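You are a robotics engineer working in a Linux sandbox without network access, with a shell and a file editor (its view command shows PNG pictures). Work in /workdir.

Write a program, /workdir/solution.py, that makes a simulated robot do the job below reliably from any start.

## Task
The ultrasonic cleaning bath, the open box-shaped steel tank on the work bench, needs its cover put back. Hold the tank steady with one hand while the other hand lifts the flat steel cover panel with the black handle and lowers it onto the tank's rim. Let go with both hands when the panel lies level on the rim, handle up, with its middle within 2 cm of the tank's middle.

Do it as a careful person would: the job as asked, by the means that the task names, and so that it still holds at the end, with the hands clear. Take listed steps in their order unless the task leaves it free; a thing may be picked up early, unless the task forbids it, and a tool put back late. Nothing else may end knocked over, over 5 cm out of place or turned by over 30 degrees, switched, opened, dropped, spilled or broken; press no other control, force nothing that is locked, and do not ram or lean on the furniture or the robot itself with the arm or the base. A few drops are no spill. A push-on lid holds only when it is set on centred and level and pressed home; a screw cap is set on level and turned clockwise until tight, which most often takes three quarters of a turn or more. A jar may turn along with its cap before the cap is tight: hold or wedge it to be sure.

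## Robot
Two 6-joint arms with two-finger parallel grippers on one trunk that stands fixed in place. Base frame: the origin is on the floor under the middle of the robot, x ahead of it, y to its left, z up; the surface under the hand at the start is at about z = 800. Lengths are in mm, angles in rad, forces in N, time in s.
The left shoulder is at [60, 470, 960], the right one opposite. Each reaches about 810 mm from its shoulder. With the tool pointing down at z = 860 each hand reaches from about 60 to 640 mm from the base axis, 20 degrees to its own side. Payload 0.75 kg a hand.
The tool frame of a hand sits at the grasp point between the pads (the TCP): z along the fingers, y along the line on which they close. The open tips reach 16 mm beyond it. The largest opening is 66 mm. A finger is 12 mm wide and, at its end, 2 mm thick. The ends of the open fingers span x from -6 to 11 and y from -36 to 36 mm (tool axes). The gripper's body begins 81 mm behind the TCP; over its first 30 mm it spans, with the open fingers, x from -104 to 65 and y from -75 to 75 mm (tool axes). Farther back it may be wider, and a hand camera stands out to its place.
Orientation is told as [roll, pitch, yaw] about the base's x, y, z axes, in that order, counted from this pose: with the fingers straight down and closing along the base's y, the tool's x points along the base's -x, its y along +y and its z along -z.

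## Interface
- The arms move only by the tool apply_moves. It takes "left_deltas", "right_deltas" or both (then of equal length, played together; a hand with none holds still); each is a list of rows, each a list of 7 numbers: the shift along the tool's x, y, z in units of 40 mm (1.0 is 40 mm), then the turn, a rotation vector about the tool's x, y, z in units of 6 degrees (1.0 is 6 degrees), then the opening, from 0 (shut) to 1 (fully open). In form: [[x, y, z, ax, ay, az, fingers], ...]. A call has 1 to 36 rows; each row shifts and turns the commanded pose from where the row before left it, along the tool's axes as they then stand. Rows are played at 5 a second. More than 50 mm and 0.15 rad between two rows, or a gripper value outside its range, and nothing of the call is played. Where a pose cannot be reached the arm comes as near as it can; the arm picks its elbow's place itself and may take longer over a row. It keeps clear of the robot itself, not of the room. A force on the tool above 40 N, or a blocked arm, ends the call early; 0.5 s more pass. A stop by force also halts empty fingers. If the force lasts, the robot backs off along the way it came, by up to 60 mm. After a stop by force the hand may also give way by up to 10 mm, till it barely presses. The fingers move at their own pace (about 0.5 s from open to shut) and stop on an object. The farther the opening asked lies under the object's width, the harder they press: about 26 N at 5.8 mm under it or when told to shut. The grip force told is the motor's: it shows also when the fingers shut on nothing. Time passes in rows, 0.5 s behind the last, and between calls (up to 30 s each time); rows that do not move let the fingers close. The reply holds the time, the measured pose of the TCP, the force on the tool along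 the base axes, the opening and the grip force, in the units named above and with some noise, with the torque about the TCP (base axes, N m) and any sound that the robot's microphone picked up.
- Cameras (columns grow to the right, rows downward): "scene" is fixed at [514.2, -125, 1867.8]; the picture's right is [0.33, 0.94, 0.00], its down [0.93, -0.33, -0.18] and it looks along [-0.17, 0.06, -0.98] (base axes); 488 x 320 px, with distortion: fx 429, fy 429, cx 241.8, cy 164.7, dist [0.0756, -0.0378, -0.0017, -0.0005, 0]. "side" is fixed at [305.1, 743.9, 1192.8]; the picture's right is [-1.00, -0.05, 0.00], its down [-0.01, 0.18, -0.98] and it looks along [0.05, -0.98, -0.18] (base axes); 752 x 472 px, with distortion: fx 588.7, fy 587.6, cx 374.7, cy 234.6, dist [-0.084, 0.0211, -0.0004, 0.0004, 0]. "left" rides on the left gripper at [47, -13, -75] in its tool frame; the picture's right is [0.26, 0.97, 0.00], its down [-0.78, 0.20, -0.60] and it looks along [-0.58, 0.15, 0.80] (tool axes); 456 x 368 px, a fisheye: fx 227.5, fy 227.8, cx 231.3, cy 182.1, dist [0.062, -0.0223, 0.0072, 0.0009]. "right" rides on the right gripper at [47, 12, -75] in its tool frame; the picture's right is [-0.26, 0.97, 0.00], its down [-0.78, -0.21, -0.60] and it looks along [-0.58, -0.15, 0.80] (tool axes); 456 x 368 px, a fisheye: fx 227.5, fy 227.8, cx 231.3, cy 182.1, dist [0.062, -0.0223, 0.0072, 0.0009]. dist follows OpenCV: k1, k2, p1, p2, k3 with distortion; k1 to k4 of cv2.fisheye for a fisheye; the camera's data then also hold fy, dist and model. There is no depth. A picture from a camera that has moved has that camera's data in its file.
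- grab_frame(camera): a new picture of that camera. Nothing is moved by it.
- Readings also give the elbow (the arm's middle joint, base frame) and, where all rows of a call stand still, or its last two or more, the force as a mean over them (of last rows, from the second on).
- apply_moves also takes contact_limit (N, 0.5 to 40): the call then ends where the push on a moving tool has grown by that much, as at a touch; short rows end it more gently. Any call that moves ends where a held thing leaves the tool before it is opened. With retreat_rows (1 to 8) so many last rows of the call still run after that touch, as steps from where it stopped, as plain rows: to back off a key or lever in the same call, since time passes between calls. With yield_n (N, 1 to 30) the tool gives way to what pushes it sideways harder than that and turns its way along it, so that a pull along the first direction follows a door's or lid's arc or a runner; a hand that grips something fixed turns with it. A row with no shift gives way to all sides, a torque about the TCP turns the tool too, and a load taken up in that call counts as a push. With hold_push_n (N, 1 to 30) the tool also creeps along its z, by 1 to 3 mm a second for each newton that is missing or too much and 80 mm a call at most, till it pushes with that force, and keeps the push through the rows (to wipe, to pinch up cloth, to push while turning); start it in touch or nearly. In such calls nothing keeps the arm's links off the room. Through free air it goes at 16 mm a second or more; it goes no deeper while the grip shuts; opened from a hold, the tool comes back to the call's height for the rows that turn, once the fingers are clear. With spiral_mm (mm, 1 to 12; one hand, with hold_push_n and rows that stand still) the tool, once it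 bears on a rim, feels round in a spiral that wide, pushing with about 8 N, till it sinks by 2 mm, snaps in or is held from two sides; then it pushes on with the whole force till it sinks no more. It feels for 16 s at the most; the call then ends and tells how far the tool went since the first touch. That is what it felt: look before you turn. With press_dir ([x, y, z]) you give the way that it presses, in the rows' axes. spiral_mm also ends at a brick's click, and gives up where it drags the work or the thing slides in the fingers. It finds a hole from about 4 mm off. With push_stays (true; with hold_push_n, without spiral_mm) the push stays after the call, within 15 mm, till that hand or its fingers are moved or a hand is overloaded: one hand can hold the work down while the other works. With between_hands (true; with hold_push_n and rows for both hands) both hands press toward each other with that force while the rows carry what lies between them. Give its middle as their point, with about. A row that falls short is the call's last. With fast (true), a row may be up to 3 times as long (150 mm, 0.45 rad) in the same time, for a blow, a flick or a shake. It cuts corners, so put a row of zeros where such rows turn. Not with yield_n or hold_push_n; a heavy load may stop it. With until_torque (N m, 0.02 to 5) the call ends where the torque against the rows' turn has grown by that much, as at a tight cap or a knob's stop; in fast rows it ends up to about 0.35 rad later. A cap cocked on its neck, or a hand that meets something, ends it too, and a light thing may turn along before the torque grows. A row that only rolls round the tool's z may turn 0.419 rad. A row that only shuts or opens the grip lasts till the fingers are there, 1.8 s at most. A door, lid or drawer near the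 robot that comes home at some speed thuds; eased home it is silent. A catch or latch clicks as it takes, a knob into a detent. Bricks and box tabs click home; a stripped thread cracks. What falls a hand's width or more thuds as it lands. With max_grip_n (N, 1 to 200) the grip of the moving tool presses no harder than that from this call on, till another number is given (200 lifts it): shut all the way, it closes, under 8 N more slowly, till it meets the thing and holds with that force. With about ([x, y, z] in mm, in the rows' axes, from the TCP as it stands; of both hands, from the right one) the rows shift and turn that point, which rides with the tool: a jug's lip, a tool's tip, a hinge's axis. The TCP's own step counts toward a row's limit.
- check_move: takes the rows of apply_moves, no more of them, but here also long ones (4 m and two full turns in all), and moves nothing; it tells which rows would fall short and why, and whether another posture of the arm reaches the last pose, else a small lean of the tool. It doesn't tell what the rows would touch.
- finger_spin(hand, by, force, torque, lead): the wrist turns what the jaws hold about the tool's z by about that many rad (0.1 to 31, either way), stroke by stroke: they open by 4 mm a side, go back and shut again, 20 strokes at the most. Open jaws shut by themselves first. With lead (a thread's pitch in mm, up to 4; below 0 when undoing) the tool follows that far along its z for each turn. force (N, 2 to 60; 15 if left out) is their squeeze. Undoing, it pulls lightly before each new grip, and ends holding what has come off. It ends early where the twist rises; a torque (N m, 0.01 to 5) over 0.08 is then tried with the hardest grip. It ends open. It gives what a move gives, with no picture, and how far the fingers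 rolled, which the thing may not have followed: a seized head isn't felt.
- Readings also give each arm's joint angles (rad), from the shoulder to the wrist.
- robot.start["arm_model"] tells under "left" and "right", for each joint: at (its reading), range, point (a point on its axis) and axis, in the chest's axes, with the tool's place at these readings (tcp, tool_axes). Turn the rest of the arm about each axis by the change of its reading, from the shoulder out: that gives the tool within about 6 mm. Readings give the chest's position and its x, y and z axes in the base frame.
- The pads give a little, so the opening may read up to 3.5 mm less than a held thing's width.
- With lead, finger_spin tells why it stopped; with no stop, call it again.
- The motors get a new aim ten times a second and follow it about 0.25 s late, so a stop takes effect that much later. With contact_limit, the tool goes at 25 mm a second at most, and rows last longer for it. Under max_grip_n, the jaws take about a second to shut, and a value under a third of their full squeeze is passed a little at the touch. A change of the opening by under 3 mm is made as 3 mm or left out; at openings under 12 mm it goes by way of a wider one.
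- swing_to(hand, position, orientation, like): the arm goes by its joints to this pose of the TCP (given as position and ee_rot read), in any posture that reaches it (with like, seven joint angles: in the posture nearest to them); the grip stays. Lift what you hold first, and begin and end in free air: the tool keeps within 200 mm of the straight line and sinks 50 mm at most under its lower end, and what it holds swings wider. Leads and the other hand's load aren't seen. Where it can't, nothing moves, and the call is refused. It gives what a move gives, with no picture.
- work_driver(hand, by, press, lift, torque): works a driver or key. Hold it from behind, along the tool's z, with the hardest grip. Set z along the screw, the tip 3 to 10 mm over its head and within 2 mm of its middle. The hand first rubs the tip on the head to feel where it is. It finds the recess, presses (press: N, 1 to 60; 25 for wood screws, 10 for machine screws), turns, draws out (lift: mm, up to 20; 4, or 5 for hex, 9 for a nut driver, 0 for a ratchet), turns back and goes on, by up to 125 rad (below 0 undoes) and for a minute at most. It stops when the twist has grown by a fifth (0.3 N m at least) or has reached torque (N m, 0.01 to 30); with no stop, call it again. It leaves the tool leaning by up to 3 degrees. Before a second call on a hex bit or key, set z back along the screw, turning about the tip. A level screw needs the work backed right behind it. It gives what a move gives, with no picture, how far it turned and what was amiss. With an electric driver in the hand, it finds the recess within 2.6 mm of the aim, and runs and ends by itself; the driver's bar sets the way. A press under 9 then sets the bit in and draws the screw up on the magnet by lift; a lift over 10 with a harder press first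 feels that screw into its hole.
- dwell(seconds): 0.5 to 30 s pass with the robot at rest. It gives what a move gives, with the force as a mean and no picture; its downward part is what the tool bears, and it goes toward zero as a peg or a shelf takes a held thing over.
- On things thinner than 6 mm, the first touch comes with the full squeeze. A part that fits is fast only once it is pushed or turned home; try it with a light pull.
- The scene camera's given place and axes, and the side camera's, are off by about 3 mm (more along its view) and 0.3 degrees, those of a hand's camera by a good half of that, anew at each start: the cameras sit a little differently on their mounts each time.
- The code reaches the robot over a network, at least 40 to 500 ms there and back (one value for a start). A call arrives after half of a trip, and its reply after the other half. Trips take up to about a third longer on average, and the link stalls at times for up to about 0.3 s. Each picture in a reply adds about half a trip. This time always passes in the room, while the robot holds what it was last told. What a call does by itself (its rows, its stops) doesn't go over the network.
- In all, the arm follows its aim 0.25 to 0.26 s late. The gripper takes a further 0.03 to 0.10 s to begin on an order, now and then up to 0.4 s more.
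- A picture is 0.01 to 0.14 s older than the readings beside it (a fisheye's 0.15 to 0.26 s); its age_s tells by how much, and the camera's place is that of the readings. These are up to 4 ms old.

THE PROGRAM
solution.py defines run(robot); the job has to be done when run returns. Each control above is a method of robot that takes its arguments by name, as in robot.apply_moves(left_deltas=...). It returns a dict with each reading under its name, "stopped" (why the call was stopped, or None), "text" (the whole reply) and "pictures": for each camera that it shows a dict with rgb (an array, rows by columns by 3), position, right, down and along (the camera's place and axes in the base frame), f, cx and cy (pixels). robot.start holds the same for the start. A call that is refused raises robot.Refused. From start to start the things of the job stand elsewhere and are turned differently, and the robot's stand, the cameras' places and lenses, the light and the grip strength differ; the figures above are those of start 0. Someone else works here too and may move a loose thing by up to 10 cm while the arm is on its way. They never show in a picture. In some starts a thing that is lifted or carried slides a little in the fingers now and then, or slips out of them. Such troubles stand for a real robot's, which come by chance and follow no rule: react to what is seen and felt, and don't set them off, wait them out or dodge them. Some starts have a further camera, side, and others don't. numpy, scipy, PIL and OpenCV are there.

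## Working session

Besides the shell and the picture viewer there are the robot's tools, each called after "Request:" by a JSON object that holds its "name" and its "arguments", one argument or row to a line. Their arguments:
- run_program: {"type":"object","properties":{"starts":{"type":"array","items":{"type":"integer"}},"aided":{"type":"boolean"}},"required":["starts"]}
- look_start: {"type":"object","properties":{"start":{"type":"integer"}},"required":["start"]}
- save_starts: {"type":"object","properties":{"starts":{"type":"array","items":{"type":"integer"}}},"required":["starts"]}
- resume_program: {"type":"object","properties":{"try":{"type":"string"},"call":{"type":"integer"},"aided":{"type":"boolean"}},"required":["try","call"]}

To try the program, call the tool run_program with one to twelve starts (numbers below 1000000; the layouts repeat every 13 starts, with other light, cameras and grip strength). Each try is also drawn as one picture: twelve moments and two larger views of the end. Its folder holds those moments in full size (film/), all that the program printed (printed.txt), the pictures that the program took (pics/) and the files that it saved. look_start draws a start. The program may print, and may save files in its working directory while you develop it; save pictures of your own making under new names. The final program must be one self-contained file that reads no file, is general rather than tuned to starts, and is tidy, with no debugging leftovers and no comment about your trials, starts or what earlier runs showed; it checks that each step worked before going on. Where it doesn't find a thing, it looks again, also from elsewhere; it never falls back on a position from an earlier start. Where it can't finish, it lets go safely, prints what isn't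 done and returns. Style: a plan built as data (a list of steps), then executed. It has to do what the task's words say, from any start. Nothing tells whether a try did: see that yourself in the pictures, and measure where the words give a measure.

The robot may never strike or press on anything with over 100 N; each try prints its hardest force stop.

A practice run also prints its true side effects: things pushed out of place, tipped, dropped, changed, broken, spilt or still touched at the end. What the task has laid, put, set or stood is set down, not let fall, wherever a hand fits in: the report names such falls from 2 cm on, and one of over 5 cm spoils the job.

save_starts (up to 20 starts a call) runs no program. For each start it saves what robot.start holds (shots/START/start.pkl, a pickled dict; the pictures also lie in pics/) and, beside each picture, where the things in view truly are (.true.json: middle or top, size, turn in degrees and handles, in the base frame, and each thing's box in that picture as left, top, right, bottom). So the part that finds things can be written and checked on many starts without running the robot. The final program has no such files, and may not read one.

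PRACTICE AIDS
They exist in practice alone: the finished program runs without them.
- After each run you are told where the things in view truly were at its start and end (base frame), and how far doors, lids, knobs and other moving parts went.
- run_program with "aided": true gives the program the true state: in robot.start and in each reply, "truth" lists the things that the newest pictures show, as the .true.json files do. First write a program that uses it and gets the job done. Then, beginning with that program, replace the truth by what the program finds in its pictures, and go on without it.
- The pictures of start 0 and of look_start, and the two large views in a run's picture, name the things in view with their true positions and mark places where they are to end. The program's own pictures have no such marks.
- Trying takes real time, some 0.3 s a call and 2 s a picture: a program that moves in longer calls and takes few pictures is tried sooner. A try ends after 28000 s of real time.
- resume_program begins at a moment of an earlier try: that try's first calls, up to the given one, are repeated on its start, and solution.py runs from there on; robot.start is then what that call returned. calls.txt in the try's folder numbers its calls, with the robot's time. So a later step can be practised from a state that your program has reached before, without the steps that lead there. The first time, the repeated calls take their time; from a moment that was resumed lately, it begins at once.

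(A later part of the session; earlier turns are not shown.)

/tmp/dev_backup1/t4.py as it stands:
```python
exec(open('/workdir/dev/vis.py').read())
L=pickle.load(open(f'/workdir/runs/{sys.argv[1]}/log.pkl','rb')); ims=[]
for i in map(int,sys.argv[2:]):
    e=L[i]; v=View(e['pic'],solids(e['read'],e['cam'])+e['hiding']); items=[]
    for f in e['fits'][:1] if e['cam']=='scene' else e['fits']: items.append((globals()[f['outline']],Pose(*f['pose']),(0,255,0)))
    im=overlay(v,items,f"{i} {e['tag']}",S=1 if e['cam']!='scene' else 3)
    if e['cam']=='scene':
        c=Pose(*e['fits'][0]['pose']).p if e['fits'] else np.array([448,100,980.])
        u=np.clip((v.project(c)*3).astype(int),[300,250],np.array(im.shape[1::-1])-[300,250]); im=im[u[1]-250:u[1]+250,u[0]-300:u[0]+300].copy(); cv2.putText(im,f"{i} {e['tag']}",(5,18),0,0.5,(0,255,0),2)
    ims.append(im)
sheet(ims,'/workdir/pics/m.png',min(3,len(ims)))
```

Request:
{"name": "run_program", "arguments": {
  "starts": [21,23,16,22,26,30,31,33],
  "aided": true
}}

```text
start 21: the program ran to its end; ended at 126 s after 88 calls; force stops 0; side effects: none; picture: runs/011_start21/film.png
truly, at the start (base frame, mm): ultrasonic bath middle [448.0, 50.0, 890.0], turned 90.0 degrees; bath lid middle [389.0, -202.0, 816.0], turned -172.0 degrees; ultrasonic bath timer knob middle [544.0, 84.0, 832.0], turned to 0.0 degrees (shut 0.0, open 270.0); air duster trigger key middle [300.0, -550.0, 969.0], slid to -0.0 (shut 0.0, open 2.0); macro pad b key middle [516.0, 271.0, 820.0], slid to -0.0 (shut 0.0, open 4.0); macro pad a key middle [516.0, 295.0, 820.0], slid to -0.0 (shut 0.0, open 4.0); macro pad middle [540.0, 250.0, 810.0], turned -90.0 degrees; air duster middle [342.0, -550.0, 883.0],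 turned 90.0 degrees; badge blank middle [520.0, -420.0, 803.0], turned -90.0 degrees
truly, at the end (base frame, mm): ultrasonic bath middle [448.0, 50.0, 890.0], turned 90.0 degrees; bath lid middle [447.0, 44.0, 996.0], turned -88.0 degrees; air duster trigger key middle [300.0, -550.0, 969.0], slid to -0.0 (shut 0.0, open 2.0); air duster middle [342.0, -550.0, 883.0], turned 90.0 degrees; macro pad c key middle [516.0, 247.0, 820.0], slid to -0.0 (shut 0.0, open 4.0); macro pad d key middle [516.0, 223.0, 820.0], slid to -0.0 (shut 0.0, open 4.0); macro pad b key middle [516.0, 271.0, 820.0], slid to -0.0 (shut 0.0, open 4.0); macro pad a key middle [516.0, 295.0, 820.0], slid to -0.0 (shut 0.0, open 4.0); macro pad power switch middle [519.0, 198.0, 818.0], turned to -0.0 degrees (shut 0.0, open 24.0); macro pad middle [540.0, 250.0, 810.0], turned -90.0 degrees; battery tester test key middle [528.0, 382.0, 822.0], slid to -0.0 (shut 0.0, open 2.0); ultrasonic bath timer knob middle [545.0, 83.0, 832.0], turned to 0.0 degrees (shut 0.0, open 270.0); battery tester middle [550.0, 400.0, 814.0], turned -90.0 degrees; key switch middle [650.0, 240.0, 810.0], turned -90.0 degrees; key switch middle [650.0, 200.0, 810.0], turned -90.0 degrees; key switch middle [650.0, 280.0, 810.0], turned -90.0 degrees
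truly, parts that move: ultrasonic bath timer knob turns from 0 (shut) to 270 (open) degrees: 0 at the start, 0 to 0 on the way, 0 at the end; air duster trigger key slides from 0 (shut) to 2 (open) mm: -0 at the start, -0 to -0 on the way, -0 at the end; macro pad b key slides from 0 (shut) to 4 (open) mm: -0 at the start, -0 to -0 on the way, -0 at the end; macro pad a key slides from 0 (shut) to 4 (open) mm: -0 at the start, -0 to -0 on the way, -0 at the end; battery tester test key slides from 0 (shut) to 2 (open) mm: -0 at the start, -0 to -0 on the way, -0 at the end; macro pad c key slides from 0 (shut) to 4 (open) mm: -0 at the start, -0 to -0 on the way, -0 at the end; macro pad d key slides from 0 (shut) to 4 (open) mm: -0 at the start, -0 to -0 on the way, -0 at the end; macro pad power switch turns from 0 (shut) to 24 (open) degrees: -0 at the start, -0 to -0 on the way, -0 at the end
Could not bring the fingers astride the handle: the hand's camera does not show it where it should be.
Done: the cover lies on the rim, 6 mm from the tank's middle.

start 23: the program ran to its end; ended at 228 s after 175 calls; force stops 0; side effects: none; picture: runs/011_start23/film.png
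truly, at the start (base frame, mm): ultrasonic bath middle [498.0, 100.0, 890.0], turned 90.0 degrees; bath lid middle [408.0, -172.0, 816.0], turned -167.0 degrees; ultrasonic bath timer knob middle [594.0, 134.0, 832.0], turned to 0.0 degrees (shut 0.0, open 270.0); macro pad c key middle [566.0, 297.0, 820.0], slid to -0.0 (shut 0.0, open 4.0); macro pad b key middle [566.0, 321.0, 820.0], slid to -0.0 (shut 0.0, open 4.0); macro pad a key middle [566.0, 345.0, 820.0], slid to -0.0 (shut 0.0, open 4.0); macro pad middle [590.0, 300.0, 810.0], turned -90.0 degrees; air duster trigger key middle [350.0, -500.0, 969.0], slid to -0.0 (shut 0.0, open 2.0)
truly, at the end (base frame, mm): ultrasonic bath middle [499.0, 99.0, 890.0], turned 90.0 degrees; bath lid middle [496.0, 104.0, 996.0], turned -86.0 degrees; air duster trigger key middle [350.0, -500.0, 969.0], slid to -0.0 (shut 0.0, open 2.0); air duster middle [392.0, -500.0, 883.0], turned 90.0 degrees; macro pad d key middle [566.0, 273.0, 820.0], slid to -0.0 (shut 0.0, open 4.0); macro pad c key middle [566.0, 297.0, 820.0], slid to -0.0 (shut 0.0, open 4.0); macro pad power switch middle [569.0, 248.0, 818.0], turned to -0.0 degrees (shut 0.0, open 24.0); macro pad b key middle [566.0, 321.0, 820.0], slid to -0.0 (shut 0.0, open 4.0); macro pad a key middle [566.0, 345.0, 820.0], slid to -0.0 (shut 0.0, open 4.0); macro pad middle [590.0, 300.0, 810.0], turned -90.0 degrees; ultrasonic bath timer knob middle [595.0, 133.0, 832.0], turned to 0.0 degrees (shut 0.0, open 270.0); battery tester test key middle [578.0, 432.0, 822.0], slid to -0.0 (shut 0.0, open 2.0); battery tester middle [600.0, 450.0, 814.0], turned -90.0 degrees; key switch middle [700.0, 250.0, 810.0], turned -90.0 degrees; key switch middle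 [700.0, 290.0, 810.0], turned -90.0 degrees; switch tray middle [700.0, 290.0, 806.0], turned -90.0 degrees
truly, parts that move: ultrasonic bath timer knob turns from 0 (shut) to 270 (open) degrees: 0 at the start, 0 to 0 on the way, 0 at the end; macro pad c key slides from 0 (shut) to 4 (open) mm: -0 at the start, -0 to -0 on the way, -0 at the end; macro pad b key slides from 0 (shut) to 4 (open) mm: -0 at the start, -0 to -0 on the way, -0 at the end; macro pad a key slides from 0 (shut) to 4 (open) mm: -0 at the start, -0 to -0 on the way, -0 at the end; air duster trigger key slides from 0 (shut) to 2 (open) mm: -0 at the start, -0 to -0 on the way, -0 at the end; battery tester test key slides from 0 (shut) to 2 (open) mm: -0 at the start, -0 to -0 on the way, -0 at the end; macro pad d key slides from 0 (shut) to 4 (open) mm: -0 at the start, -0 to -0 on the way, -0 at the end; macro pad power switch turns from 0 (shut) to 24 (open) degrees: -0 at the start, -0 to -0 on the way, -0 at the end
Could not confirm that the cover is seated: it lies askew, 25 mm off the tank's middle.
Could not bring the fingers astride the handle: the hand's camera does not show it where it should be.
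Done: the cover lies on the rim, 7 mm from the tank's middle.

start 16: the program ran to its end; ended at 219 s after 136 calls; force stops 0; side effects: none; picture: runs/011_start16/film.png
truly, at the start (base frame, mm): ultrasonic bath middle [448.0, 150.0, 890.0], turned 90.0 degrees; bath lid middle [397.0, -91.0, 816.0], turned -3.0 degrees; ultrasonic bath timer knob middle [544.0, 184.0, 832.0], turned to 0.0 degrees (shut 0.0, open 270.0); macro pad d key middle [516.0, 323.0, 820.0], slid to -0.0 (shut 0.0, open 4.0); air duster trigger key middle [300.0, -450.0, 969.0], slid to -0.0 (shut 0.0, open 2.0); macro pad c key middle [516.0, 347.0, 820.0], slid to -0.0 (shut 0.0, open 4.0); macro pad b key middle [516.0, 371.0, 820.0], slid to -0.0 (shut 0.0, open 4.0); macro pad a key middle [516.0, 395.0, 820.0], slid to -0.0 (shut 0.0, open 4.0); macro pad middle [540.0, 350.0, 810.0], turned -90.0 degrees; air duster middle [342.0, -450.0, 883.0], turned 90.0 degrees
truly, at the end (base frame, mm): ultrasonic bath middle [450.0, 149.0, 890.0], turned 90.0 degrees; bath lid middle [448.0, 153.0, 996.0], turned 94.0 degrees; air duster trigger key middle [300.0, -450.0, 969.0], slid to -0.0 (shut 0.0, open 2.0); air duster middle [342.0, -450.0, 883.0], turned 90.0 degrees; macro pad d key middle [516.0, 323.0, 820.0], slid to -0.0 (shut 0.0, open 4.0); macro pad c key middle [516.0, 347.0, 820.0], slid to -0.0 (shut 0.0, open 4.0); macro pad b key middle [516.0, 371.0, 820.0], slid to -0.0 (shut 0.0, open 4.0); macro pad power switch middle [520.0, 298.0, 818.0], turned to -0.0 degrees (shut 0.0, open 24.0); macro pad a key middle [516.0, 395.0, 820.0], slid to -0.0 (shut 0.0, open 4.0); macro pad middle [540.0, 350.0, 810.0], turned -90.0 degrees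; battery tester test key middle [528.0, 482.0, 822.0], slid to -0.0 (shut 0.0, open 2.0); ultrasonic bath timer knob middle [546.0, 182.0, 832.0], turned to 0.0 degrees (shut 0.0, open 270.0); battery tester middle [550.0, 500.0, 814.0], turned -90.0 degrees; key switch middle [650.0, 340.0, 810.0], turned -90.0 degrees; key switch middle [650.0, 300.0, 810.0], turned -90.0 degrees; key switch middle [650.0, 380.0, 810.0], turned -90.0 degrees
truly, parts that move: ultrasonic bath timer knob turns from 0 (shut) to 270 (open) degrees: 0 at the start, 0 to 0 on the way, 0 at the end; macro pad d key slides from 0 (shut) to 4 (open) mm: -0 at the start, -0 to -0 on the way, -0 at the end; air duster trigger key slides from 0 (shut) to 2 (open) mm: -0 at the start, -0 to -0 on the way, -0 at the end; macro pad c key slides from 0 (shut) to 4 (open) mm: -0 at the start, -0 to -0 on the way, -0 at the end; macro pad b key slides from 0 (shut) to 4 (open) mm: -0 at the start, -0 to -0 on the way, -0 at the end; macro pad a key slides from 0 (shut) to 4 (open) mm: -0 at the start, -0 to -0 on the way, -0 at the end; battery tester test key slides from 0 (shut) to 2 (open) mm: -0 at the start, -0 to -0 on the way, -0 at the end; macro pad power switch turns from 0 (shut) to 24 (open) degrees: -0 at the start, -0 to -0 on the way, -0 at the end
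Could not confirm that the cover is seated: it lies askew, 15 mm off the tank's middle.
Done: the cover lies on the rim, 2 mm from the tank's middle.

start 22: the program ran to its end; ended at 204 s after 142 calls; force stops 0; side effects: none; picture: runs/011_start22/film.png
truly, at the start (base frame, mm): ultrasonic bath middle [448.0, 150.0, 890.0], turned 90.0 degrees; bath lid middle [473.0, -96.0, 816.0], turned 6.0 degrees; macro pad d key middle [516.0, 323.0, 820.0], slid to -0.0 (shut 0.0, open 4.0); macro pad c key middle [516.0, 347.0, 820.0], slid to -0.0 (shut 0.0, open 4.0); macro pad b key middle [516.0, 371.0, 820.0], slid to -0.0 (shut 0.0, open 4.0); macro pad a key middle [516.0, 395.0, 820.0], slid to -0.0 (shut 0.0, open 4.0); macro pad middle [540.0, 350.0, 810.0], turned -90.0 degrees; air duster trigger key middle [300.0, -450.0, 969.0], slid to -0.0 (shut 0.0, open 2.0); battery tester test key middle [528.0, 482.0, 822.0], slid to -0.0 (shut 0.0, open 2.0); key switch middle [650.0, 300.0, 810.0], turned -90.0 degrees; key switch middle [650.0, 340.0, 810.0], turned -90.0 degrees; air duster middle [342.0, -450.0, 883.0], turned 90.0 degrees; battery tester middle [550.0, 500.0, 814.0], turned -90.0 degrees; switch tray middle [650.0, 340.0, 806.0], turned -90.0 degrees; key switch middle [650.0, 380.0, 810.0], turned -90.0 degrees
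truly, at the end (base frame, mm): ultrasonic bath middle [449.0, 149.0, 890.0], turned 90.0 degrees; bath lid middle [446.0, 156.0, 996.0], turned 93.0 degrees; air duster trigger key middle [300.0, -450.0, 969.0], slid to -0.0 (shut 0.0, open 2.0); air duster middle [342.0, -450.0, 883.0], turned 90.0 degrees; macro pad d key middle [516.0, 323.0, 820.0], slid to -0.0 (shut 0.0, open 4.0); macro pad c key middle [516.0, 347.0, 820.0], slid to -0.0 (shut 0.0, open 4.0); macro pad b key middle [516.0, 371.0, 820.0], slid to -0.0 (shut 0.0, open 4.0); macro pad power switch middle [519.0, 298.0, 818.0], turned to -0.0 degrees (shut 0.0, open 24.0); macro pad a key middle [516.0, 395.0, 820.0], slid to -0.0 (shut 0.0, open 4.0); macro pad middle [540.0, 350.0, 810.0], turned -90.0 degrees; battery tester test key middle [528.0, 482.0, 822.0], slid to -0.0 (shut 0.0, open 2.0); battery tester middle [550.0, 500.0, 814.0], turned -90.0 degrees; key switch middle [650.0, 340.0, 810.0], turned -90.0 degrees; key switch middle [650.0, 300.0, 810.0], turned -90.0 degrees; key switch middle [650.0, 380.0, 810.0], turned -90.0 degrees; switch tray middle [650.0, 340.0, 806.0], turned -90.0 degrees
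truly, parts that move: macro pad d key slides from 0 (shut) to 4 (open) mm: -0 at the start, -0 to -0 on the way, -0 at the end; macro pad c key slides from 0 (shut) to 4 (open) mm: -0 at the start, -0 to -0 on the way, -0 at the end; macro pad b key slides from 0 (shut) to 4 (open) mm: -0 at the start, -0 to -0 on the way, -0 at the end; macro pad a key slides from 0 (shut) to 4 (open) mm: -0 at the start, -0 to -0 on the way, -0 at the end; air duster trigger key slides from 0 (shut) to 2 (open) mm: -0 at the start, -0 to -0 on the way, -0 at the end; battery tester test key slides from 0 (shut) to 2 (open) mm: -0 at the start, -0 to -0 on the way, -0 at the end; macro pad power switch turns from 0 (shut) to 24 (open) degrees: -0 at the start, -0 to -0 on the way, -0 at the end; label printer print key slides from 0 (shut) to 2 (open) mm: -0 at the start, -0 to -0 on the way, -0 at the end
Could not confirm that the cover is seated: it lies askew, 28 mm off the tank's middle.
Done: the cover lies on the rim, 6 mm from the tank's middle.

start 26: the program ran to its end; ended at 208 s after 134 calls; force stops 0; side effects: none; picture: runs/011_start26/film.png
truly, at the start (base frame, mm): ultrasonic bath middle [448.0, 100.0, 890.0], turned 90.0 degrees; bath lid middle [359.0, -299.0, 816.0], turned 88.0 degrees; air duster trigger key middle [300.0, -500.0, 969.0], slid to -0.0 (shut 0.0, open 2.0); macro pad b key middle [516.0, 321.0, 820.0], slid to -0.0 (shut 0.0, open 4.0); air duster middle [343.0, -500.0, 883.0], turned 90.0 degrees; macro pad a key middle [516.0, 345.0, 820.0], slid to -0.0 (shut 0.0, open 4.0); macro pad middle [540.0, 300.0, 810.0], turned -90.0 degrees
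truly, at the end (base frame, mm): ultrasonic bath middle [449.0, 100.0, 890.0], turned 90.0 degrees; bath lid middle [448.0, 104.0, 996.0], turned 89.0 degrees; air duster trigger key middle [300.0, -500.0, 969.0], slid to -0.0 (shut 0.0, open 2.0); air duster middle [343.0, -500.0, 883.0], turned 90.0 degrees; macro pad d key middle [516.0, 273.0, 820.0], slid to -0.0 (shut 0.0, open 4.0); macro pad c key middle [516.0, 297.0, 820.0], slid to -0.0 (shut 0.0, open 4.0); macro pad power switch middle [519.0, 248.0, 818.0], turned to -0.0 degrees (shut 0.0, open 24.0); macro pad b key middle [516.0, 321.0, 820.0], slid to -0.0 (shut 0.0, open 4.0); macro pad a key middle [516.0, 345.0, 820.0], slid to -0.0 (shut 0.0, open 4.0); macro pad middle [540.0, 300.0, 810.0], turned -90.0 degrees; battery tester test key middle [528.0, 432.0, 822.0], slid to -0.0 (shut 0.0, open 2.0); battery tester middle [550.0, 450.0, 814.0], turned -90.0 degrees; key switch middle [650.0, 250.0, 810.0], turned -90.0 degrees; key switch middle [650.0, 290.0, 810.0], turned -90.0 degrees; switch tray middle [650.0, 290.0, 806.0], turned -90.0 degrees; key switch middle [650.0, 330.0, 810.0], turned -90.0 degrees
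truly, parts that move: air duster trigger key slides from 0 (shut) to 2 (open) mm: -0 at the start, -0 to -0 on the way, -0 at the end; macro pad b key slides from 0 (shut) to 4 (open) mm: -0 at the start, -0 to -0 on the way, -0 at the end; macro pad a key slides from 0 (shut) to 4 (open) mm: -0 at the start, -0 to -0 on the way, -0 at the end; battery tester test key slides from 0 (shut) to 2 (open) mm: -0 at the start, -0 to -0 on the way, -0 at the end; brass insert slides from 0 (shut) to 6 (open) mm: 0 at the start, 0 to 0 on the way, 0 at the end; macro pad d key slides from 0 (shut) to 4 (open) mm: -0 at the start, -0 to -0 on the way, -0 at the end; macro pad c key slides from 0 (shut) to 4 (open) mm: -0 at the start, -0 to -0 on the way, -0 at the end; macro pad power switch turns from 0 (shut) to 24 (open) degrees: -0 at the start, -0 to -0 on the way, -0 at the end
Could not confirm that the cover is seated: it lies askew, 73 mm off the tank's middle.
Done: the cover lies on the rim, 4 mm from the tank's middle.

start 30: the program ran to its end; ended at 133 s after 76 calls; force stops 0; side effects: none; picture: runs/011_start30/film.png
truly, at the start (base frame, mm): ultrasonic bath middle [448.0, 100.0, 890.0], turned 90.0 degrees; bath lid middle [394.0, -206.0, 816.0], turned -8.0 degrees; ultrasonic bath timer knob middle [544.0, 134.0, 832.0], turned to 0.0 degrees (shut 0.0, open 270.0); air duster trigger key middle [300.0, -500.0, 969.0], slid to -0.0 (shut 0.0, open 2.0); macro pad b key middle [516.0, 321.0, 820.0], slid to -0.0 (shut 0.0, open 4.0); macro pad a key middle [516.0, 345.0, 820.0], slid to -0.0 (shut 0.0, open 4.0); macro pad middle [540.0, 300.0, 810.0], turned -90.0 degrees
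truly, at the end (base frame, mm): ultrasonic bath middle [448.0, 100.0, 890.0], turned 90.0 degrees; bath lid middle [450.0, 92.0, 996.0], turned 87.0 degrees; air duster trigger key middle [300.0, -500.0, 969.0], slid to -0.0 (shut 0.0, open 2.0); air duster middle [342.0, -500.0, 883.0], turned 90.0 degrees; macro pad d key middle [516.0, 273.0, 820.0], slid to -0.0 (shut 0.0, open 4.0); macro pad c key middle [516.0, 297.0, 820.0], slid to -0.0 (shut 0.0, open 4.0); macro pad b key middle [516.0, 321.0, 820.0], slid to -0.0 (shut 0.0, open 4.0); macro pad power switch middle [519.0, 248.0, 818.0], turned to -0.0 degrees (shut 0.0, open 24.0); macro pad a key middle [516.0, 345.0, 820.0], slid to -0.0 (shut 0.0, open 4.0); macro pad middle [540.0, 300.0, 810.0], turned -90.0 degrees; battery tester test key middle [528.0, 432.0, 822.0], slid to -0.0 (shut 0.0, open 2.0); ultrasonic bath timer knob middle [545.0, 133.0, 832.0], turned to 0.0 degrees (shut 0.0, open 270.0); battery tester middle [550.0, 450.0, 814.0], turned -90.0 degrees; key switch middle [650.0, 290.0, 810.0], turned -90.0 degrees; key switch middle [650.0, 250.0, 810.0], turned -90.0 degrees; key switch middle [650.0, 330.0, 810.0], turned -90.0 degrees
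truly, parts that move: ultrasonic bath timer knob turns from 0 (shut) to 270 (open) degrees: 0 at the start, 0 to 0 on the way, 0 at the end; air duster trigger key slides from 0 (shut) to 2 (open) mm: -0 at the start, -0 to -0 on the way, -0 at the end; macro pad b key slides from 0 (shut) to 4 (open) mm: -0 at the start, -0 to -0 on the way, -0 at the end; macro pad a key slides from 0 (shut) to 4 (open) mm: -0 at the start, -0 to -0 on the way, -0 at the end; battery tester test key slides from 0 (shut) to 2 (open) mm: -0 at the start, -0 to -0 on the way, -0 at the end; macro pad d key slides from 0 (shut) to 4 (open) mm: -0 at the start, -0 to -0 on the way, -0 at the end; macro pad c key slides from 0 (shut) to 4 (open) mm: -0 at the start, -0 to -0 on the way, -0 at the end; macro pad power switch turns from 0 (shut) to 24 (open) degrees: -0 at the start, -0 to -0 on the way, -0 at the end
Done: the cover lies on the rim, 8 mm from the tank's middle.

start 31: the program ran to its end; ended at 209 s after 133 calls; force stops 0; side effects: none; picture: runs/011_start31/film.png
truly, at the start (base frame, mm): ultrasonic bath middle [448.0, 50.0, 890.0], turned 90.0 degrees; bath lid middle [332.0, -221.0, 816.0], turned -5.0 degrees; air duster trigger key middle [300.0, -550.0, 969.0], slid to -0.0 (shut 0.0, open 2.0); macro pad d key middle [516.0, 223.0, 820.0], slid to -0.0 (shut 0.0, open 4.0); macro pad c key middle [516.0, 247.0, 820.0], slid to -0.0 (shut 0.0, open 4.0); macro pad b key middle [516.0, 271.0, 820.0], slid to -0.0 (shut 0.0, open 4.0); air duster middle [342.0, -550.0, 883.0], turned 90.0 degrees; macro pad a key middle [516.0, 295.0, 820.0], slid to -0.0 (shut 0.0, open 4.0); macro pad middle [540.0, 250.0, 810.0], turned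 -90.0 degrees; badge blank middle [520.0, -420.0, 803.0], turned -90.0 degrees
truly, at the end (base frame, mm): ultrasonic bath middle [448.0, 49.0, 890.0], turned 90.0 degrees; bath lid middle [445.0, 49.0, 996.0], turned 90.0 degrees; air duster trigger key middle [300.0, -550.0, 969.0], slid to -0.0 (shut 0.0, open 2.0); air duster middle [342.0, -550.0, 883.0], turned 90.0 degrees; macro pad d key middle [516.0, 223.0, 820.0], slid to -0.0 (shut 0.0, open 4.0); macro pad c key middle [516.0, 247.0, 820.0], slid to -0.0 (shut 0.0, open 4.0); macro pad b key middle [516.0, 271.0, 820.0], slid to -0.0 (shut 0.0, open 4.0); macro pad power switch middle [519.0, 198.0, 818.0], turned to -0.0 degrees (shut 0.0, open 24.0); macro pad a key middle [516.0, 295.0, 820.0], slid to -0.0 (shut 0.0, open 4.0); macro pad middle [540.0, 250.0, 810.0], turned -90.0 degrees; key switch middle [650.0, 240.0, 810.0], turned -90.0 degrees; key switch middle [650.0, 200.0, 810.0], turned -90.0 degrees; key switch middle [650.0, 280.0, 810.0], turned -90.0 degrees; switch tray middle [650.0, 240.0, 806.0], turned -90.0 degrees
truly, parts that move: air duster trigger key slides from 0 (shut) to 2 (open) mm: -0 at the start, -0 to -0 on the way, -0 at the end; macro pad d key slides from 0 (shut) to 4 (open) mm: -0 at the start, -0 to -0 on the way, -0 at the end; macro pad c key slides from 0 (shut) to 4 (open) mm: -0 at the start, -0 to -0 on the way, -0 at the end; macro pad b key slides from 0 (shut) to 4 (open) mm: -0 at the start, -0 to -0 on the way, -0 at the end; macro pad a key slides from 0 (shut) to 4 (open) mm: -0 at the start, -0 to -0 on the way, -0 at the end; brass insert slides from 0 (shut) to 6 (open) mm: 0 at the start, 0 to 0 on the way, 0 at the end; macro pad power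 switch turns from 0 (shut) to 24 (open) degrees: -0 at the start, -0 to -0 on the way, -0 at the end; battery tester test key slides from 0 (shut) to 2 (open) mm: -0 at the start, -0 to -0 on the way, -0 at the end
Could not confirm that the cover is seated: it lies askew, 15 mm off the tank's middle.
Done: the cover lies on the rim, 4 mm from the tank's middle.

start 33: the program ran to its end; ended at 400 s after 318 calls; force stops 0; side effects: none; picture: runs/011_start33/film.png
truly, at the start (base frame, mm): ultrasonic bath middle [498.0, 100.0, 890.0], turned 90.0 degrees; bath lid middle [428.0, -167.0, 816.0], turned -11.0 degrees; ultrasonic bath timer knob middle [594.0, 134.0, 832.0], turned to 0.0 degrees (shut 0.0, open 270.0); macro pad d key middle [566.0, 273.0, 820.0], slid to -0.0 (shut 0.0, open 4.0); macro pad c key middle [566.0, 297.0, 820.0], slid to -0.0 (shut 0.0, open 4.0); macro pad b key middle [566.0, 321.0, 820.0], slid to -0.0 (shut 0.0, open 4.0); macro pad a key middle [566.0, 345.0, 820.0], slid to -0.0 (shut 0.0, open 4.0); macro pad middle [590.0, 300.0, 810.0], turned -90.0 degrees; air duster trigger key middle [350.0, -500.0, 969.0], slid to -0.0 (shut 0.0, open 2.0)
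truly, at the end (base frame, mm): ultrasonic bath middle [499.0, 99.0, 890.0], turned 90.0 degrees; bath lid middle [497.0, 102.0, 996.0], turned 98.0 degrees; air duster trigger key middle [350.0, -500.0, 969.0], slid to -0.0 (shut 0.0, open 2.0); air duster middle [392.0, -500.0, 883.0], turned 90.0 degrees; macro pad d key middle [566.0, 273.0, 820.0], slid to -0.0 (shut 0.0, open 4.0); macro pad c key middle [566.0, 297.0, 820.0], slid to -0.0 (shut 0.0, open 4.0); macro pad b key middle [566.0, 321.0, 820.0], slid to -0.0 (shut 0.0, open 4.0); macro pad power switch middle [569.0, 248.0, 818.0], turned to -0.0 degrees (shut 0.0, open 24.0); macro pad a key middle [566.0, 345.0, 820.0], slid to -0.0 (shut 0.0, open 4.0); macro pad middle [590.0, 300.0, 810.0], turned -90.0 degrees; ultrasonic bath timer knob middle [596.0, 132.0, 832.0], turned to 0.0 degrees (shut 0.0, open 270.0); battery tester middle [600.0, 450.0, 814.0], turned -90.0 degrees; key switch middle [700.0, 250.0, 810.0], turned -90.0 degrees; key switch middle [700.0, 290.0, 810.0], turned -90.0 degrees; key switch middle [700.0, 330.0, 810.0], turned -90.0 degrees; switch tray middle [700.0, 290.0, 806.0], turned -90.0 degrees
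truly, parts that move: ultrasonic bath timer knob turns from 0 (shut) to 270 (open) degrees: 0 at the start, 0 to 0 on the way, 0 at the end; macro pad d key slides from 0 (shut) to 4 (open) mm: -0 at the start, -0 to -0 on the way, -0 at the end; macro pad c key slides from 0 (shut) to 4 (open) mm: -0 at the start, -0 to -0 on the way, -0 at the end; macro pad b key slides from 0 (shut) to 4 (open) mm: -0 at the start, -0 to -0 on the way, -0 at the end; macro pad a key slides from 0 (shut) to 4 (open) mm: -0 at the start, -0 to -0 on the way, -0 at the end; air duster trigger key slides from 0 (shut) to 2 (open) mm: -0 at the start, -0 to -0 on the way, -0 at the end; macro pad power switch turns from 0 (shut) to 24 (open) degrees: -0 at the start, -0 to -0 on the way, -0 at the end; label printer print key slides from 0 (shut) to 2 (open) mm: -0 at the start, -0 to -0 on the way, -0 at the end
Could not confirm that the cover is seated: it lies askew, 88 mm off the tank's middle.
Could not bring the fingers astride the handle: the hand's camera does not show it where it should be.
Could not bring the fingers astride the handle: the hand's camera does not show it where it should be.
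Could not bring the fingers astride the handle: the hand's camera does not show it where it should be.
Could not confirm that the cover is seated: it lies askew, 9 mm off the tank's middle.
Could not bring the fingers astride the handle: the hand's camera does not show it where it should be.
Could not bring the fingers astride the handle: the hand's camera does not show it where it should be.
Could not confirm that the cover is seated: it lies askew, 1 mm off the tank's middle.
Not done: confirm that the cover is seated; let go of the tank; confirm that the cover has stayed seated.
```

```bash
cd /workdir && grep -v "^  [a-z_ ]\{10\} [lr] t" runs/011_start33/trace.txt | grep -v "scene LID\|scene RIM" | cut -c1-170 | sed -n '/STEP reach_cover/,$p' | grep -v "look .* scene" | cut -c1-150 | head -150
```

```text
STEP reach_cover
    grip cost 12.1 lean 55 roll -3 off -6 yaw -12 seat [496.1  18.7 980. ]
STEP straddle_handle
    look 8 right TRUE lid [428.0, -167.0, 816.0] y-11 t0 z800  tank [498.0, 100.0, 890.0] y90 t0 z800
    fit 8 right LID p[ 437.2 -156.2  808. ] y-7.4 up[-3.2  2.3] d[11.6 18.1  8. ] m0.95 n99 h0.92 M111
    look 9 right TRUE lid [428.0, -167.0, 816.0] y-11 t0 z800  tank [498.0, 100.0, 890.0] y90 t0 z800
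    fit 9 right LID p[ 435.  -151.2  808.8] y-6.6 up[-3.1  2.2] d[-2.3  4.9  0.8] m0.87 n111 h0.71 M110
    look 10 right TRUE lid [428.0, -167.0, 816.0] y-11 t0 z800  tank [498.0, 100.0, 890.0] y90 t0 z800
    fit 10 right LID p[ 434.2 -149.7  808.4] y-6.5 up[-3.  2.] d[-0.8  1.5 -0.4] m0.69 n90 h0.52 M71
STEP grip_handle
  AT grip_handle [ 434.2 -149.7  808.4] -6.5 [-3.  2.] seat [496.1  18.7 980. ] 89.9 SLIDE [-0.9 -1.   0. ] [-0.4  0.4 -0.1]
STEP lift_cover
    look 11 right TRUE lid [429.0, -165.0, 844.0] y-11 t0 z827  tank [498.0, 100.0, 890.0] y90 t0 z800
    fit 11 right LID p[ 435.7 -148.4  836.9] y-6.5 up[-3.2  1.8] d[0.2 0.2 0.2] m1.00 n30 h1.00 M57
  AT lift_cover [ 435.7 -148.4  836.9] -6.5 [-3.2  1.8] seat [496.1  18.7 980. ] 89.9 SLIDE [-0.7 -0.9  0.3] [-0.3  0.5 -0.1]
STEP raise_cover
    look 12 right TRUE lid [430.0, -176.0, 1045.0] y-8 t4 z1022  tank [498.0, 100.0, 890.0] y90 t0 z800
    fit 12 right LID p[ 436.4 -168.6 1039.4] y-6.2 up[-3.6 -1.3] d[1.6 1.  0.7] m0.90 n30 h0.60 M41
  AT raise_cover [ 436.4 -168.6 1039.4] -6.2 [-3.6 -1.3] seat [496.1  18.7 980. ] 89.9 SLIDE [-0.9 -0.8  0.5] [ 2.2 -3.2 -0.1]
STEP carry_cover
    look 13 right TRUE lid [477.0, -16.0, 1072.0] y87 t5 z1044  tank [498.0, 100.0, 890.0] y90 t0 z800
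    fit 13 right LID p[ 472.1   -9.5 1043. ] y89.8 up[1.3 1.5] d[-0.2  0.4 -0.2] m0.96 n24 h1.00 M52
  AT carry_cover [ 472.1   -9.5 1043. ] 89.8 [1.3 1.5] seat [496.1  18.7 980. ] 89.9 SLIDE [-0.6 -0.6  0.3] [ 2.2 -3.3 -0.2]
STEP centre_cover
    look 14 right TRUE lid [502.0, 11.0, 1037.0] y87 t5 z1007  tank [498.0, 100.0, 890.0] y90 t0 z800
    fit 14 right LID p[ 496.1   19.3 1007.4] y90.0 up[ 0.  -0.4] d[-0.1 -0.2 -0. ] m0.92 n26 h1.00 M53
  AT centre_cover [ 496.1   19.3 1007.4] 90.0 [ 0.  -0.4] seat [496.1  18.7 980. ] 89.9 SLIDE [-0.9 -0.6  0.3] [ 2.3 -3.5 -0.2]
STEP lower_cover
  AT lower_cover [496.5  21.6 965.8] 89.9 [-0.  -1.8] seat [496.1  18.7 980. ] 89.9 SLIDE [-0.9 -0.6  0.3] [ 2.3 -3.5 -0.2]
STEP withdraw_right
STEP check_cover
Could not confirm that the cover is seated: it lies askew, 88 mm off the tank's middle.
STEP withdraw_right
STEP find_cover
STEP reach_cover
    grip cost 4.5 lean 52 roll -33 off -12 yaw 87 seat [496.2  93.7 980. ]
STEP straddle_handle
    look 19 right TRUE lid [504.0, 11.0, 996.0] y86 t0 z980  tank [498.0, 100.0, 890.0] y90 t0 z800
    fit 19 right LID p[495.1  -1.1 972.7] y89.5 up[-0.1  3.6] d[-7.5 -6.7 -7.3] m0.67 n95 h0.68 M79
    look 20 right TRUE lid [504.0, 11.0, 996.0] y86 t0 z980  tank [498.0, 100.0, 890.0] y90 t0 z800
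    fit 20 right LID p[491.2   1.9 974.1] y90.1 up[0. 3.] d[-3.9  3.   1.5] m0.52 n90 h0.45 M54
    look 21 right TRUE lid [504.0, 11.0, 996.0] y86 t0 z980  tank [499.0, 100.0, 890.0] y90 t0 z800
    fit 21 right LID p[490.1   2.  974.6] y90.2 up[0.1 3.3] d[-1.1  0.1  0.5] m0.47 n88 h0.24 M41
    look 22 right TRUE lid [504.0, 11.0, 996.0] y86 t0 z980  tank [499.0, 100.0, 890.0] y90 t0 z800
    fit 22 right LID p[489.8   1.8 974.8] y89.9 up[-0.1  3.7] d[-1.4 -0.1  0.7] m0.49 n88 h0.17 M41
Could not bring the fingers astride the handle: the hand's camera does not show it where it should be.
STEP withdraw_right
STEP find_cover
STEP reach_cover
    grip cost 4.5 lean 52 roll -33 off -12 yaw 87 seat [496.2  93.7 980. ]
STEP straddle_handle
    look 26 right TRUE lid [504.0, 11.0, 996.0] y86 t0 z980  tank [499.0, 100.0, 890.0] y90 t0 z800
    fit 26 right LID p[495.7  -6.4 973.8] y89.3 up[-1.7  3.6] d[ -7.  -11.8  -6.2] m0.72 n93 h0.72 M83
    look 27 right TRUE lid [504.0, 11.0, 996.0] y86 t0 z980  tank [499.0, 100.0, 890.0] y90 t0 z800
    fit 27 right LID p[490.1  -4.2 974.5] y89.9 up[-1.7  3.1] d[-5.5  2.2  0.7] m0.58 n89 h0.45 M60
    look 28 right TRUE lid [504.0, 11.0, 996.0] y86 t0 z980  tank [499.0, 100.0, 890.0] y90 t0 z800
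    fit 28 right LID p[489.   -4.3 973.2] y90.0 up[-1.5  3.3] d[-1.1 -0.1 -1.3] m0.38 n85 h0.22 M33
    look 29 right TRUE lid [504.0, 11.0, 996.0] y86 t0 z980  tank [499.0, 100.0, 890.0] y90 t0 z800
    fit 29 right LID p[488.9  -2.8 973.1] y89.8 up[-1.3  2.7] d[-1.3  1.4 -1.4] m0.40 n86 h0.24 M36
Could not bring the fingers astride the handle: the hand's camera does not show it where it should be.
STEP withdraw_right
STEP find_cover
STEP reach_cover
    grip cost 4.5 lean 52 roll -33 off -12 yaw 86 seat [496.2  93.7 980. ]
STEP straddle_handle
    look 33 right TRUE lid [504.0, 11.0, 996.0] y86 t0 z980  tank [499.0, 100.0, 890.0] y90 t0 z800
    fit 33 right LID p[495.9  -6.4 973.4] y89.4 up[-1.7  3.5] d[ -6.8 -11.8  -6.6] m0.70 n94 h0.72 M83
    look 34 right TRUE lid [504.0, 11.0, 996.0] y86 t0 z980  tank [499.0, 100.0, 890.0] y90 t0 z800
    fit 34 right LID p[490.2  -4.1 974.2] y90.2 up[-1.5  3.2] d[-5.7  2.3  0.9] m0.65 n89 h0.43 M62
    look 35 right TRUE lid [504.0, 11.0, 996.0] y86 t0 z980  tank [499.0, 100.0, 890.0] y90 t0 z800
    fit 35 right LID p[489.1  -4.2 973.8] y90.5 up[-1.4  3.5] d[-1.1 -0.1 -0.5] m0.49 n88 h0.14 M38
    look 36 right TRUE lid [504.0, 11.0, 996.0] y86 t0 z980  tank [499.0, 100.0, 890.0] y90 t0 z800
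    fit 36 right LID p[489.3  -4.4 974. ] y90.7 up[-1.2  3.7] d[-0.9 -0.3 -0.3] m0.48 n88 h0.14 M38
Could not bring the fingers astride the handle: the hand's camera does not show it where it should be.
STEP withdraw_right
STEP find_cover
STEP reach_cover
    grip cost 4.5 lean 52 roll -33 off -12 yaw 86 seat [496.2  93.7 980. ]
STEP straddle_handle
    look 40 right TRUE lid [504.0, 11.0, 996.0] y86 t0 z980  tank [499.0, 99.0, 890.0] y90 t0 z800
    fit 40 right LID p[495.5  -1.6 972.1] y88.7 up[-0.4  3. ] d[-7.3 -6.8 -7.9] m0.64 n94 h0.74 M78
    look 41 right TRUE lid [504.0, 11.0, 996.0] y86 t0 z980  tank [499.0, 99.0, 890.0] y90 t0 z800
    fit 41 right LID p[490.6   1.5 974. ] y89.3 up[-0.3  2.4] d[-4.9  3.1  1.9] m0.54 n90 h0.62 M60
    look 42 right TRUE lid [504.0, 11.0, 996.0] y86 t0 z980  tank [499.0, 99.0, 890.0] y90 t0 z800
    fit 42 right LID p[489.8   1.8 972.4] y89.2 up[-0.3  2.4] d[-0.8  0.3 -1.6] m0.41 n87 h0.36 M40
STEP grip_handle
  AT grip_handle [489.8   1.8 972.4] 89.2 [-0.3  2.4] seat [478.9  89.7 968.7] 92.7 SLIDE [ 0.8 -1.1  1.4] [-0.3 -0.1  0.1]
STEP lift_cover
    look 43 right TRUE lid [494.0, 7.0, 1020.0] y108 t2 z1001  tank [499.0, 99.0, 890.0] y90 t0 z800
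    fit 43 right LID p[493.8  -3.  996.1] y85.8 up[-4.4  7.4] d[ 2.6 -2.5 -0.6] m0.84 n38 h0.50 M38
  AT lift_cover [493.8  -3.  996.1] 85.8 [-4.4  7.4] seat [478.9  89.7 968.7] 92.7 SLIDE [ 0.6 -1.3  1.3] [-4.4  5.3  0.3]
STEP centre_cover
    look 44 right TRUE lid [489.0, 100.0, 1024.0] y94 t19 z979  tank [499.0, 99.0, 890.0] y90 t0 z800
    fit 44 right LID p[479.4  88.4 993.6] y90.3 up[1.4 6.5] d[ 1.1 -2.2 -3.1] m0.69 n42 h0.00 M15
    look 45 right TRUE lid [489.0, 100.0, 1024.0] y94 t19 z979  tank [499.0, 99.0, 890.0] y90 t0 z800
    fit 45 right LID p[480.7  88.  992.4] y90.3 up[0.7 6.5] d[ 2.4 -2.6 -4.3] m0.63 n43 h0.25 M23
    look 46 right TRUE lid [489.0, 99.0, 1022.0] y94 t18 z980  tank [499.0, 99.0, 890.0] y90 t0 z800
    fit 46 right LID p[478.7  89.6 990.4] y93.0 up[-0.4  2.2] d[-0.1 -0.   1. ] m0.43 n42 h0.25 M19
    look 47 right TRUE lid [491.0, 98.0, 1027.0] y93 t20 z983  tank [499.0, 99.0, 890.0] y90 t0 z800
    fit 47 right LID p[481.1  88.3 995.4] y92.6 up[-2.2  2.8] d[ 0.7 -0.3  0.6] m0.45 n42 h0.50 M27
  AT centre_cover [481.1  88.3 995.4] 92.6 [-2.2  2.8] seat [478.9  89.7 968.7] 92.7 SLIDE [-0.7 -1.9 -1.3] [-5.6  9.9  0.4]
STEP lower_cover
  AT lower_cover [481.4  91.5 974.2] 92.2 [-2.2  0.9] seat [478.9  89.7 968.7] 92.7 SLIDE [-0.7 -1.9 -1.3] [-5.6  9.9  0.4]
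STEP withdraw_right
STEP check_cover
Could not confirm that the cover is seated: it lies askew, 9 mm off the tank's middle.
STEP withdraw_right
STEP find_cover
STEP reach_cover
    grip cost 4.0 lean 46 roll -39 off -6 yaw 98 seat [496.2  93.7 980. ]
STEP straddle_handle
    look 52 right TRUE lid [488.0, 100.0, 996.0] y98 t0 z980  tank [499.0, 99.0, 890.0] y90 t0 z800
    fit 52 right LID p[488.1  88.8 967. ] y99.2 up[-2.2  1.4] d[  0.8  -2.9 -13. ] m0.46 n82 h0.43 M48
    look 53 right TRUE lid [488.0, 100.0, 996.0] y98 t0 z980  tank [499.0, 99.0, 890.0] y90 t0 z800
    fit 53 right LID p[488.   87.1 969.8] y100.4 up[-5.3  2.5] d[  0.7  -4.6 -10.2] m0.54 n85 h0.51 M58
Could not bring the fingers astride the handle: the hand's camera does not show it where it should be.
STEP withdraw_right
STEP find_cover
STEP reach_cover
    grip cost 4.0 lean 46 roll -39 off -6 yaw 98 seat [496.2  93.7 980. ]
STEP straddle_handle
    look 57 right TRUE lid [488.0, 100.0, 996.0] y98 t0 z980  tank [499.0, 99.0, 890.0] y90 t0 z800
    fit 57 right LID p[485.2  97.1 970. ] y99.8 up[-1.3  0.2] d[ -2.2   5.4 -10. ] m0.43 n87 h0.62 M52
    look 58 right TRUE lid [488.0, 100.0, 996.0] y98 t0 z980  tank [499.0, 99.0, 890.0] y90 t0 z800
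    fit 58 right LID p[489.5  78.7 971.4] y96.1 up[-4.6  1.1] d[  2.1 -13.   -8.6] m0.64 n81 h0.38 M59
Could not bring the fingers astride the handle: the hand's camera does not show it where it should be.
STEP withdraw_right
STEP find_cover
STEP reach_cover
    grip cost 4.0 lean 46 roll -39 off -6 yaw 98 seat [496.2  93.7 980. ]
STEP straddle_handle
    look 62 right TRUE lid [488.0, 100.0, 996.0] y98 t0 z980  tank [499.0, 99.0, 890.0] y90 t0 z800
    fit 62 right LID p[487.8  88.9 966.8] y99.8 up[-2.2  1.5] d[  0.4  -2.7 -13.2] m0.56 n80 h0.51 M55
    look 63 right TRUE lid [488.0, 100.0, 996.0] y98 t0 z980  tank [499.0, 99.0, 890.0] y90 t0 z800
    fit 63 right LID p[480.5  91.7 972.5] y101.0 up[-2.1  0.8] d[-7.3  2.8  5.7] m0.59 n87 h0.38 M56
    look 64 right TRUE lid [489.0, 100.0, 996.0] y98 t0 z980  tank [499.0, 99.0, 890.0] y90 t0 z800
    fit 64 right LID p[478.5  91.4 971.3] y101.1 up[-1.9  1.3] d[-2.  -0.3 -1.2] m0.48 n85 h0.39 M49
STEP grip_handle
  AT grip_handle [478.5  91.4 971.3] 101.1 [-1.9  1.3] seat [487.2  94.  971.5] 93.0 SLIDE [0.8 0.5 0.4] [-0.1 -0.1  0.3]
STEP lift_cover
    look 65 right TRUE lid [484.0, 100.0, 1024.0] y105 t1 z1007  tank [499.0, 99.0, 890.0] y90 t0 z800
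    fit 65 right LID p[479.9  89.5 999.5] y97.6 up[-3.2  5.3] d[ 0.4 -1.9  0.6] m0.89 n36 h0.40 M39
  AT lift_cover [479.9  89.5 999.5] 97.6 [-3.2  5.3] seat [487.2  94.  971.5] 93.0 SLIDE [0.9 0.4 1.5] [-0.9  5.3  0.5]
STEP centre_cover
    look 66 right TRUE lid [495.0, 102.0, 1025.0] y100 t5 z998  tank [499.0, 99.0, 890.0] y90 t0 z800
    fit 66 right LID p[ 486.2   93.9 1000. ] y92.6 up[-1.7  1.5] d[-0.6 -0.   0.4] m0.83 n35 h0.50 M41
  AT centre_cover [ 486.2   93.9 1000. ] 92.6 [-1.7  1.5] seat [487.2  94.  971.5] 93.0 SLIDE [1.  0.4 2.1] [-0.6  5.5  0.5]
STEP lower_cover
  AT lower_cover [486.4  96.4 972.9] 92.9 [-2.5  0.5] seat [487.2  94.  971.5] 93.0 SLIDE [1.  0.4 2.1] [-0.6  5.5  0.5]
STEP withdraw_right
```

```bash
cd /workdir && cat dev/t4.py dev/vis.py; for s in 21 23; do grep -B7 "Could not bring" runs/011_start$s/trace.txt | grep -v "^  [a-z_ ]\{10\} [lr] t" | cut -c1-150; done
```

```text
exec(open('/workdir/dev/vis.py').read())
ims=[]; RAW='raw' in sys.argv
for a in sys.argv[1:]:
  if ':' not in a: continue
  run,idx=a.split(':'); L=pickle.load(open(glob.glob(f'/workdir/runs/{run}/log.pkl')[0],'rb'))
  for i in map(int,idx.split(',')):
    e=L[i]; v=View(e['pic'],solids(e['read'],e['cam'])); items=[]
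    best=max(e['fits'],key=lambda f:f['merit'],default=None)
    if best and not RAW: items.append((globals()[best['outline']],Pose(*best['pose']),(0,255,0)))
    if RAW: v.clear[:]=1
    im=overlay(v,items,f"{i} {e['tag']}",S=1 if e['cam']!='scene' or 'full' in sys.argv else 2)
    if e['cam']=='scene' and 'full' not in sys.argv:
        c=Pose(*best['pose']).p if best else np.array([448,100,980.])
        u=np.clip((v.project(c)*2).astype(int),[228,184],np.array(im.shape[1::-1])-[228,184]); im=im[u[1]-184:u[1]+184,u[0]-228:u[0]+228].copy(); cv2.putText(im,f"{i} {e['tag']}",(5,18),0,0.5,(0,255,0),2)
    ims.append(im)
sheet(ims,'/workdir/pics/m.png',min(3,len(ims)))
import sys,pickle,json,glob,time
exec(open('/workdir/dev/p1_base.py').read()); exec(open('/workdir/dev/p2_vision.py').read())
np.set_printoptions(precision=1,suppress=True,linewidth=170)
def solids(read,cam):
    out=[]
    for h in('left','right'):
        t=tool_pose(read,h); parts=finger_parts(read[h+'_finger_gap'])+palm_parts(h)[:(1 if h==cam else 4)]
        out+=[t.apply(p) for p in parts]
        if h!=cam:
            e=np.array(read[h+'_elbow']); out+=[rod(t.apply([0,0,-WRIST]),e,32),rod(e,np.array([60,470 if h=='left' else -470,960]),32)]
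    return out
def overlay(v,items,tag='',S=1):
    im=v.picture['rgb'].copy(); im[v.clear<.5]=(im[v.clear<.5]*0.6+[0,0,70]).astype(np.uint8)
    im=cv2.resize(im,None,fx=S,fy=S,interpolation=cv2.INTER_CUBIC)
    for o,pose,col in items:
        P,_,_=o.facing(pose.inverse().apply(v.eye))
        for u in v.project(pose.apply(P)): cv2.circle(im,(int(round((u[0]+.5)*S-.5)),int(round((u[1]+.5)*S-.5))),1,col,-1)
    cv2.putText(im,tag,(5,18),0,0.5,(0,255,0),2); return im
def sheet(ims,name,n=4):
    H=max(i.shape[0] for i in ims);W=max(i.shape[1] for i in ims)
    ims=[np.pad(i,((0,H-i.shape[0]),(0,W-i.shape[1]),(0,0))) for i in ims]
    while len(ims)%n: ims.append(ims[0]*0)
    cv2.imwrite(name,np.vstack([np.hstack(ims[i:i+n]) for i in range(0,len(ims),n)])[...,::-1])
def true_pose(things,name):
    for t in things:
        if t['name']==name: return level_pose(*t['centre'][:2],t['centre'][2]-t['size'][2]/2,t['yaw']*DEG)
def load(s):
    d=pickle.load(open(f'/workdir/shots/{s}/start.pkl','rb')); th=[]
    for f in glob.glob(f'/workdir/shots/{s}/pics/*.true.json'): th+=json.load(open(f))['things']
    return d,true_pose(th,'ultrasonic bath'),true_pose(th,'bath lid')
def rep(s,t): return f'd={s.pose.p-t.p} dyaw={wrap(s.pose.yaw-t.yaw,np.pi)/DEG:.1f} tilt={s.pose.tilt/DEG:.1f} m={s.match:.2f} n={s.points} h={s.handle:.2f} sp={s.spread:.1f}'
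exec(open('/workdir/dev/p3_plan.py').read())
    fit 8 right LID p[ 389.6 -195.7  799.9] y8.9 up[-0.6 -0.8] d[ 0.2  9.6 -0.1] m1.00 n75 h1.00 M99
    look 9 right TRUE lid [331.0, -205.0, 816.0] y-172 t0 z800  tank [448.0, 50.0, 890.0] y90 t0 z800
    fit 9 right LID p[ 389.6 -191.4  799.8] y9.3 up[-0.5 -1.3] d[-0.   4.3 -0.1] m0.37 n92 h0.05 M27
    look 10 right TRUE lid [331.0, -205.0, 816.0] y-172 t0 z800  tank [448.0, 50.0, 890.0] y90 t0 z800
    fit 10 right LID p[ 387.8 -195.8  796.5] y9.1 up[-0.1 -1. ] d[-1.7 -0.1 -3.3] m0.36 n92 h0.05 M25
Could not bring the fingers astride the handle: the hand's camera does not show it where it should be.
    look 21 right TRUE lid [513.0, 80.0, 996.0] y-91 t0 z980  tank [498.0, 100.0, 890.0] y90 t0 z800
    fit 21 right LID p[500.1  81.4 977. ] y90.3 up[1.2 0.2] d[-0.9 -0.5 -3.4] m0.35 n84 h0.38 M36
    look 22 right TRUE lid [513.0, 80.0, 996.0] y-91 t0 z980  tank [498.0, 100.0, 890.0] y90 t0 z800
    fit 22 right LID p[500.7  81.9 976.7] y89.9 up[1.1 0. ] d[-0.4  0.  -3.7] m0.33 n86 h0.37 M35
Could not bring the fingers astride the handle: the hand's camera does not show it where it should be.
```

```bash
cd /workdir && python dev/t4.py 011_start33:19,20,21,43,44,47,52,57,58 && cp pics/m.png pics/m1.png && python dev/t4.py 011_start33:19,20,21,43,44,47,52,57,58 raw
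```

```text
(no output)
```

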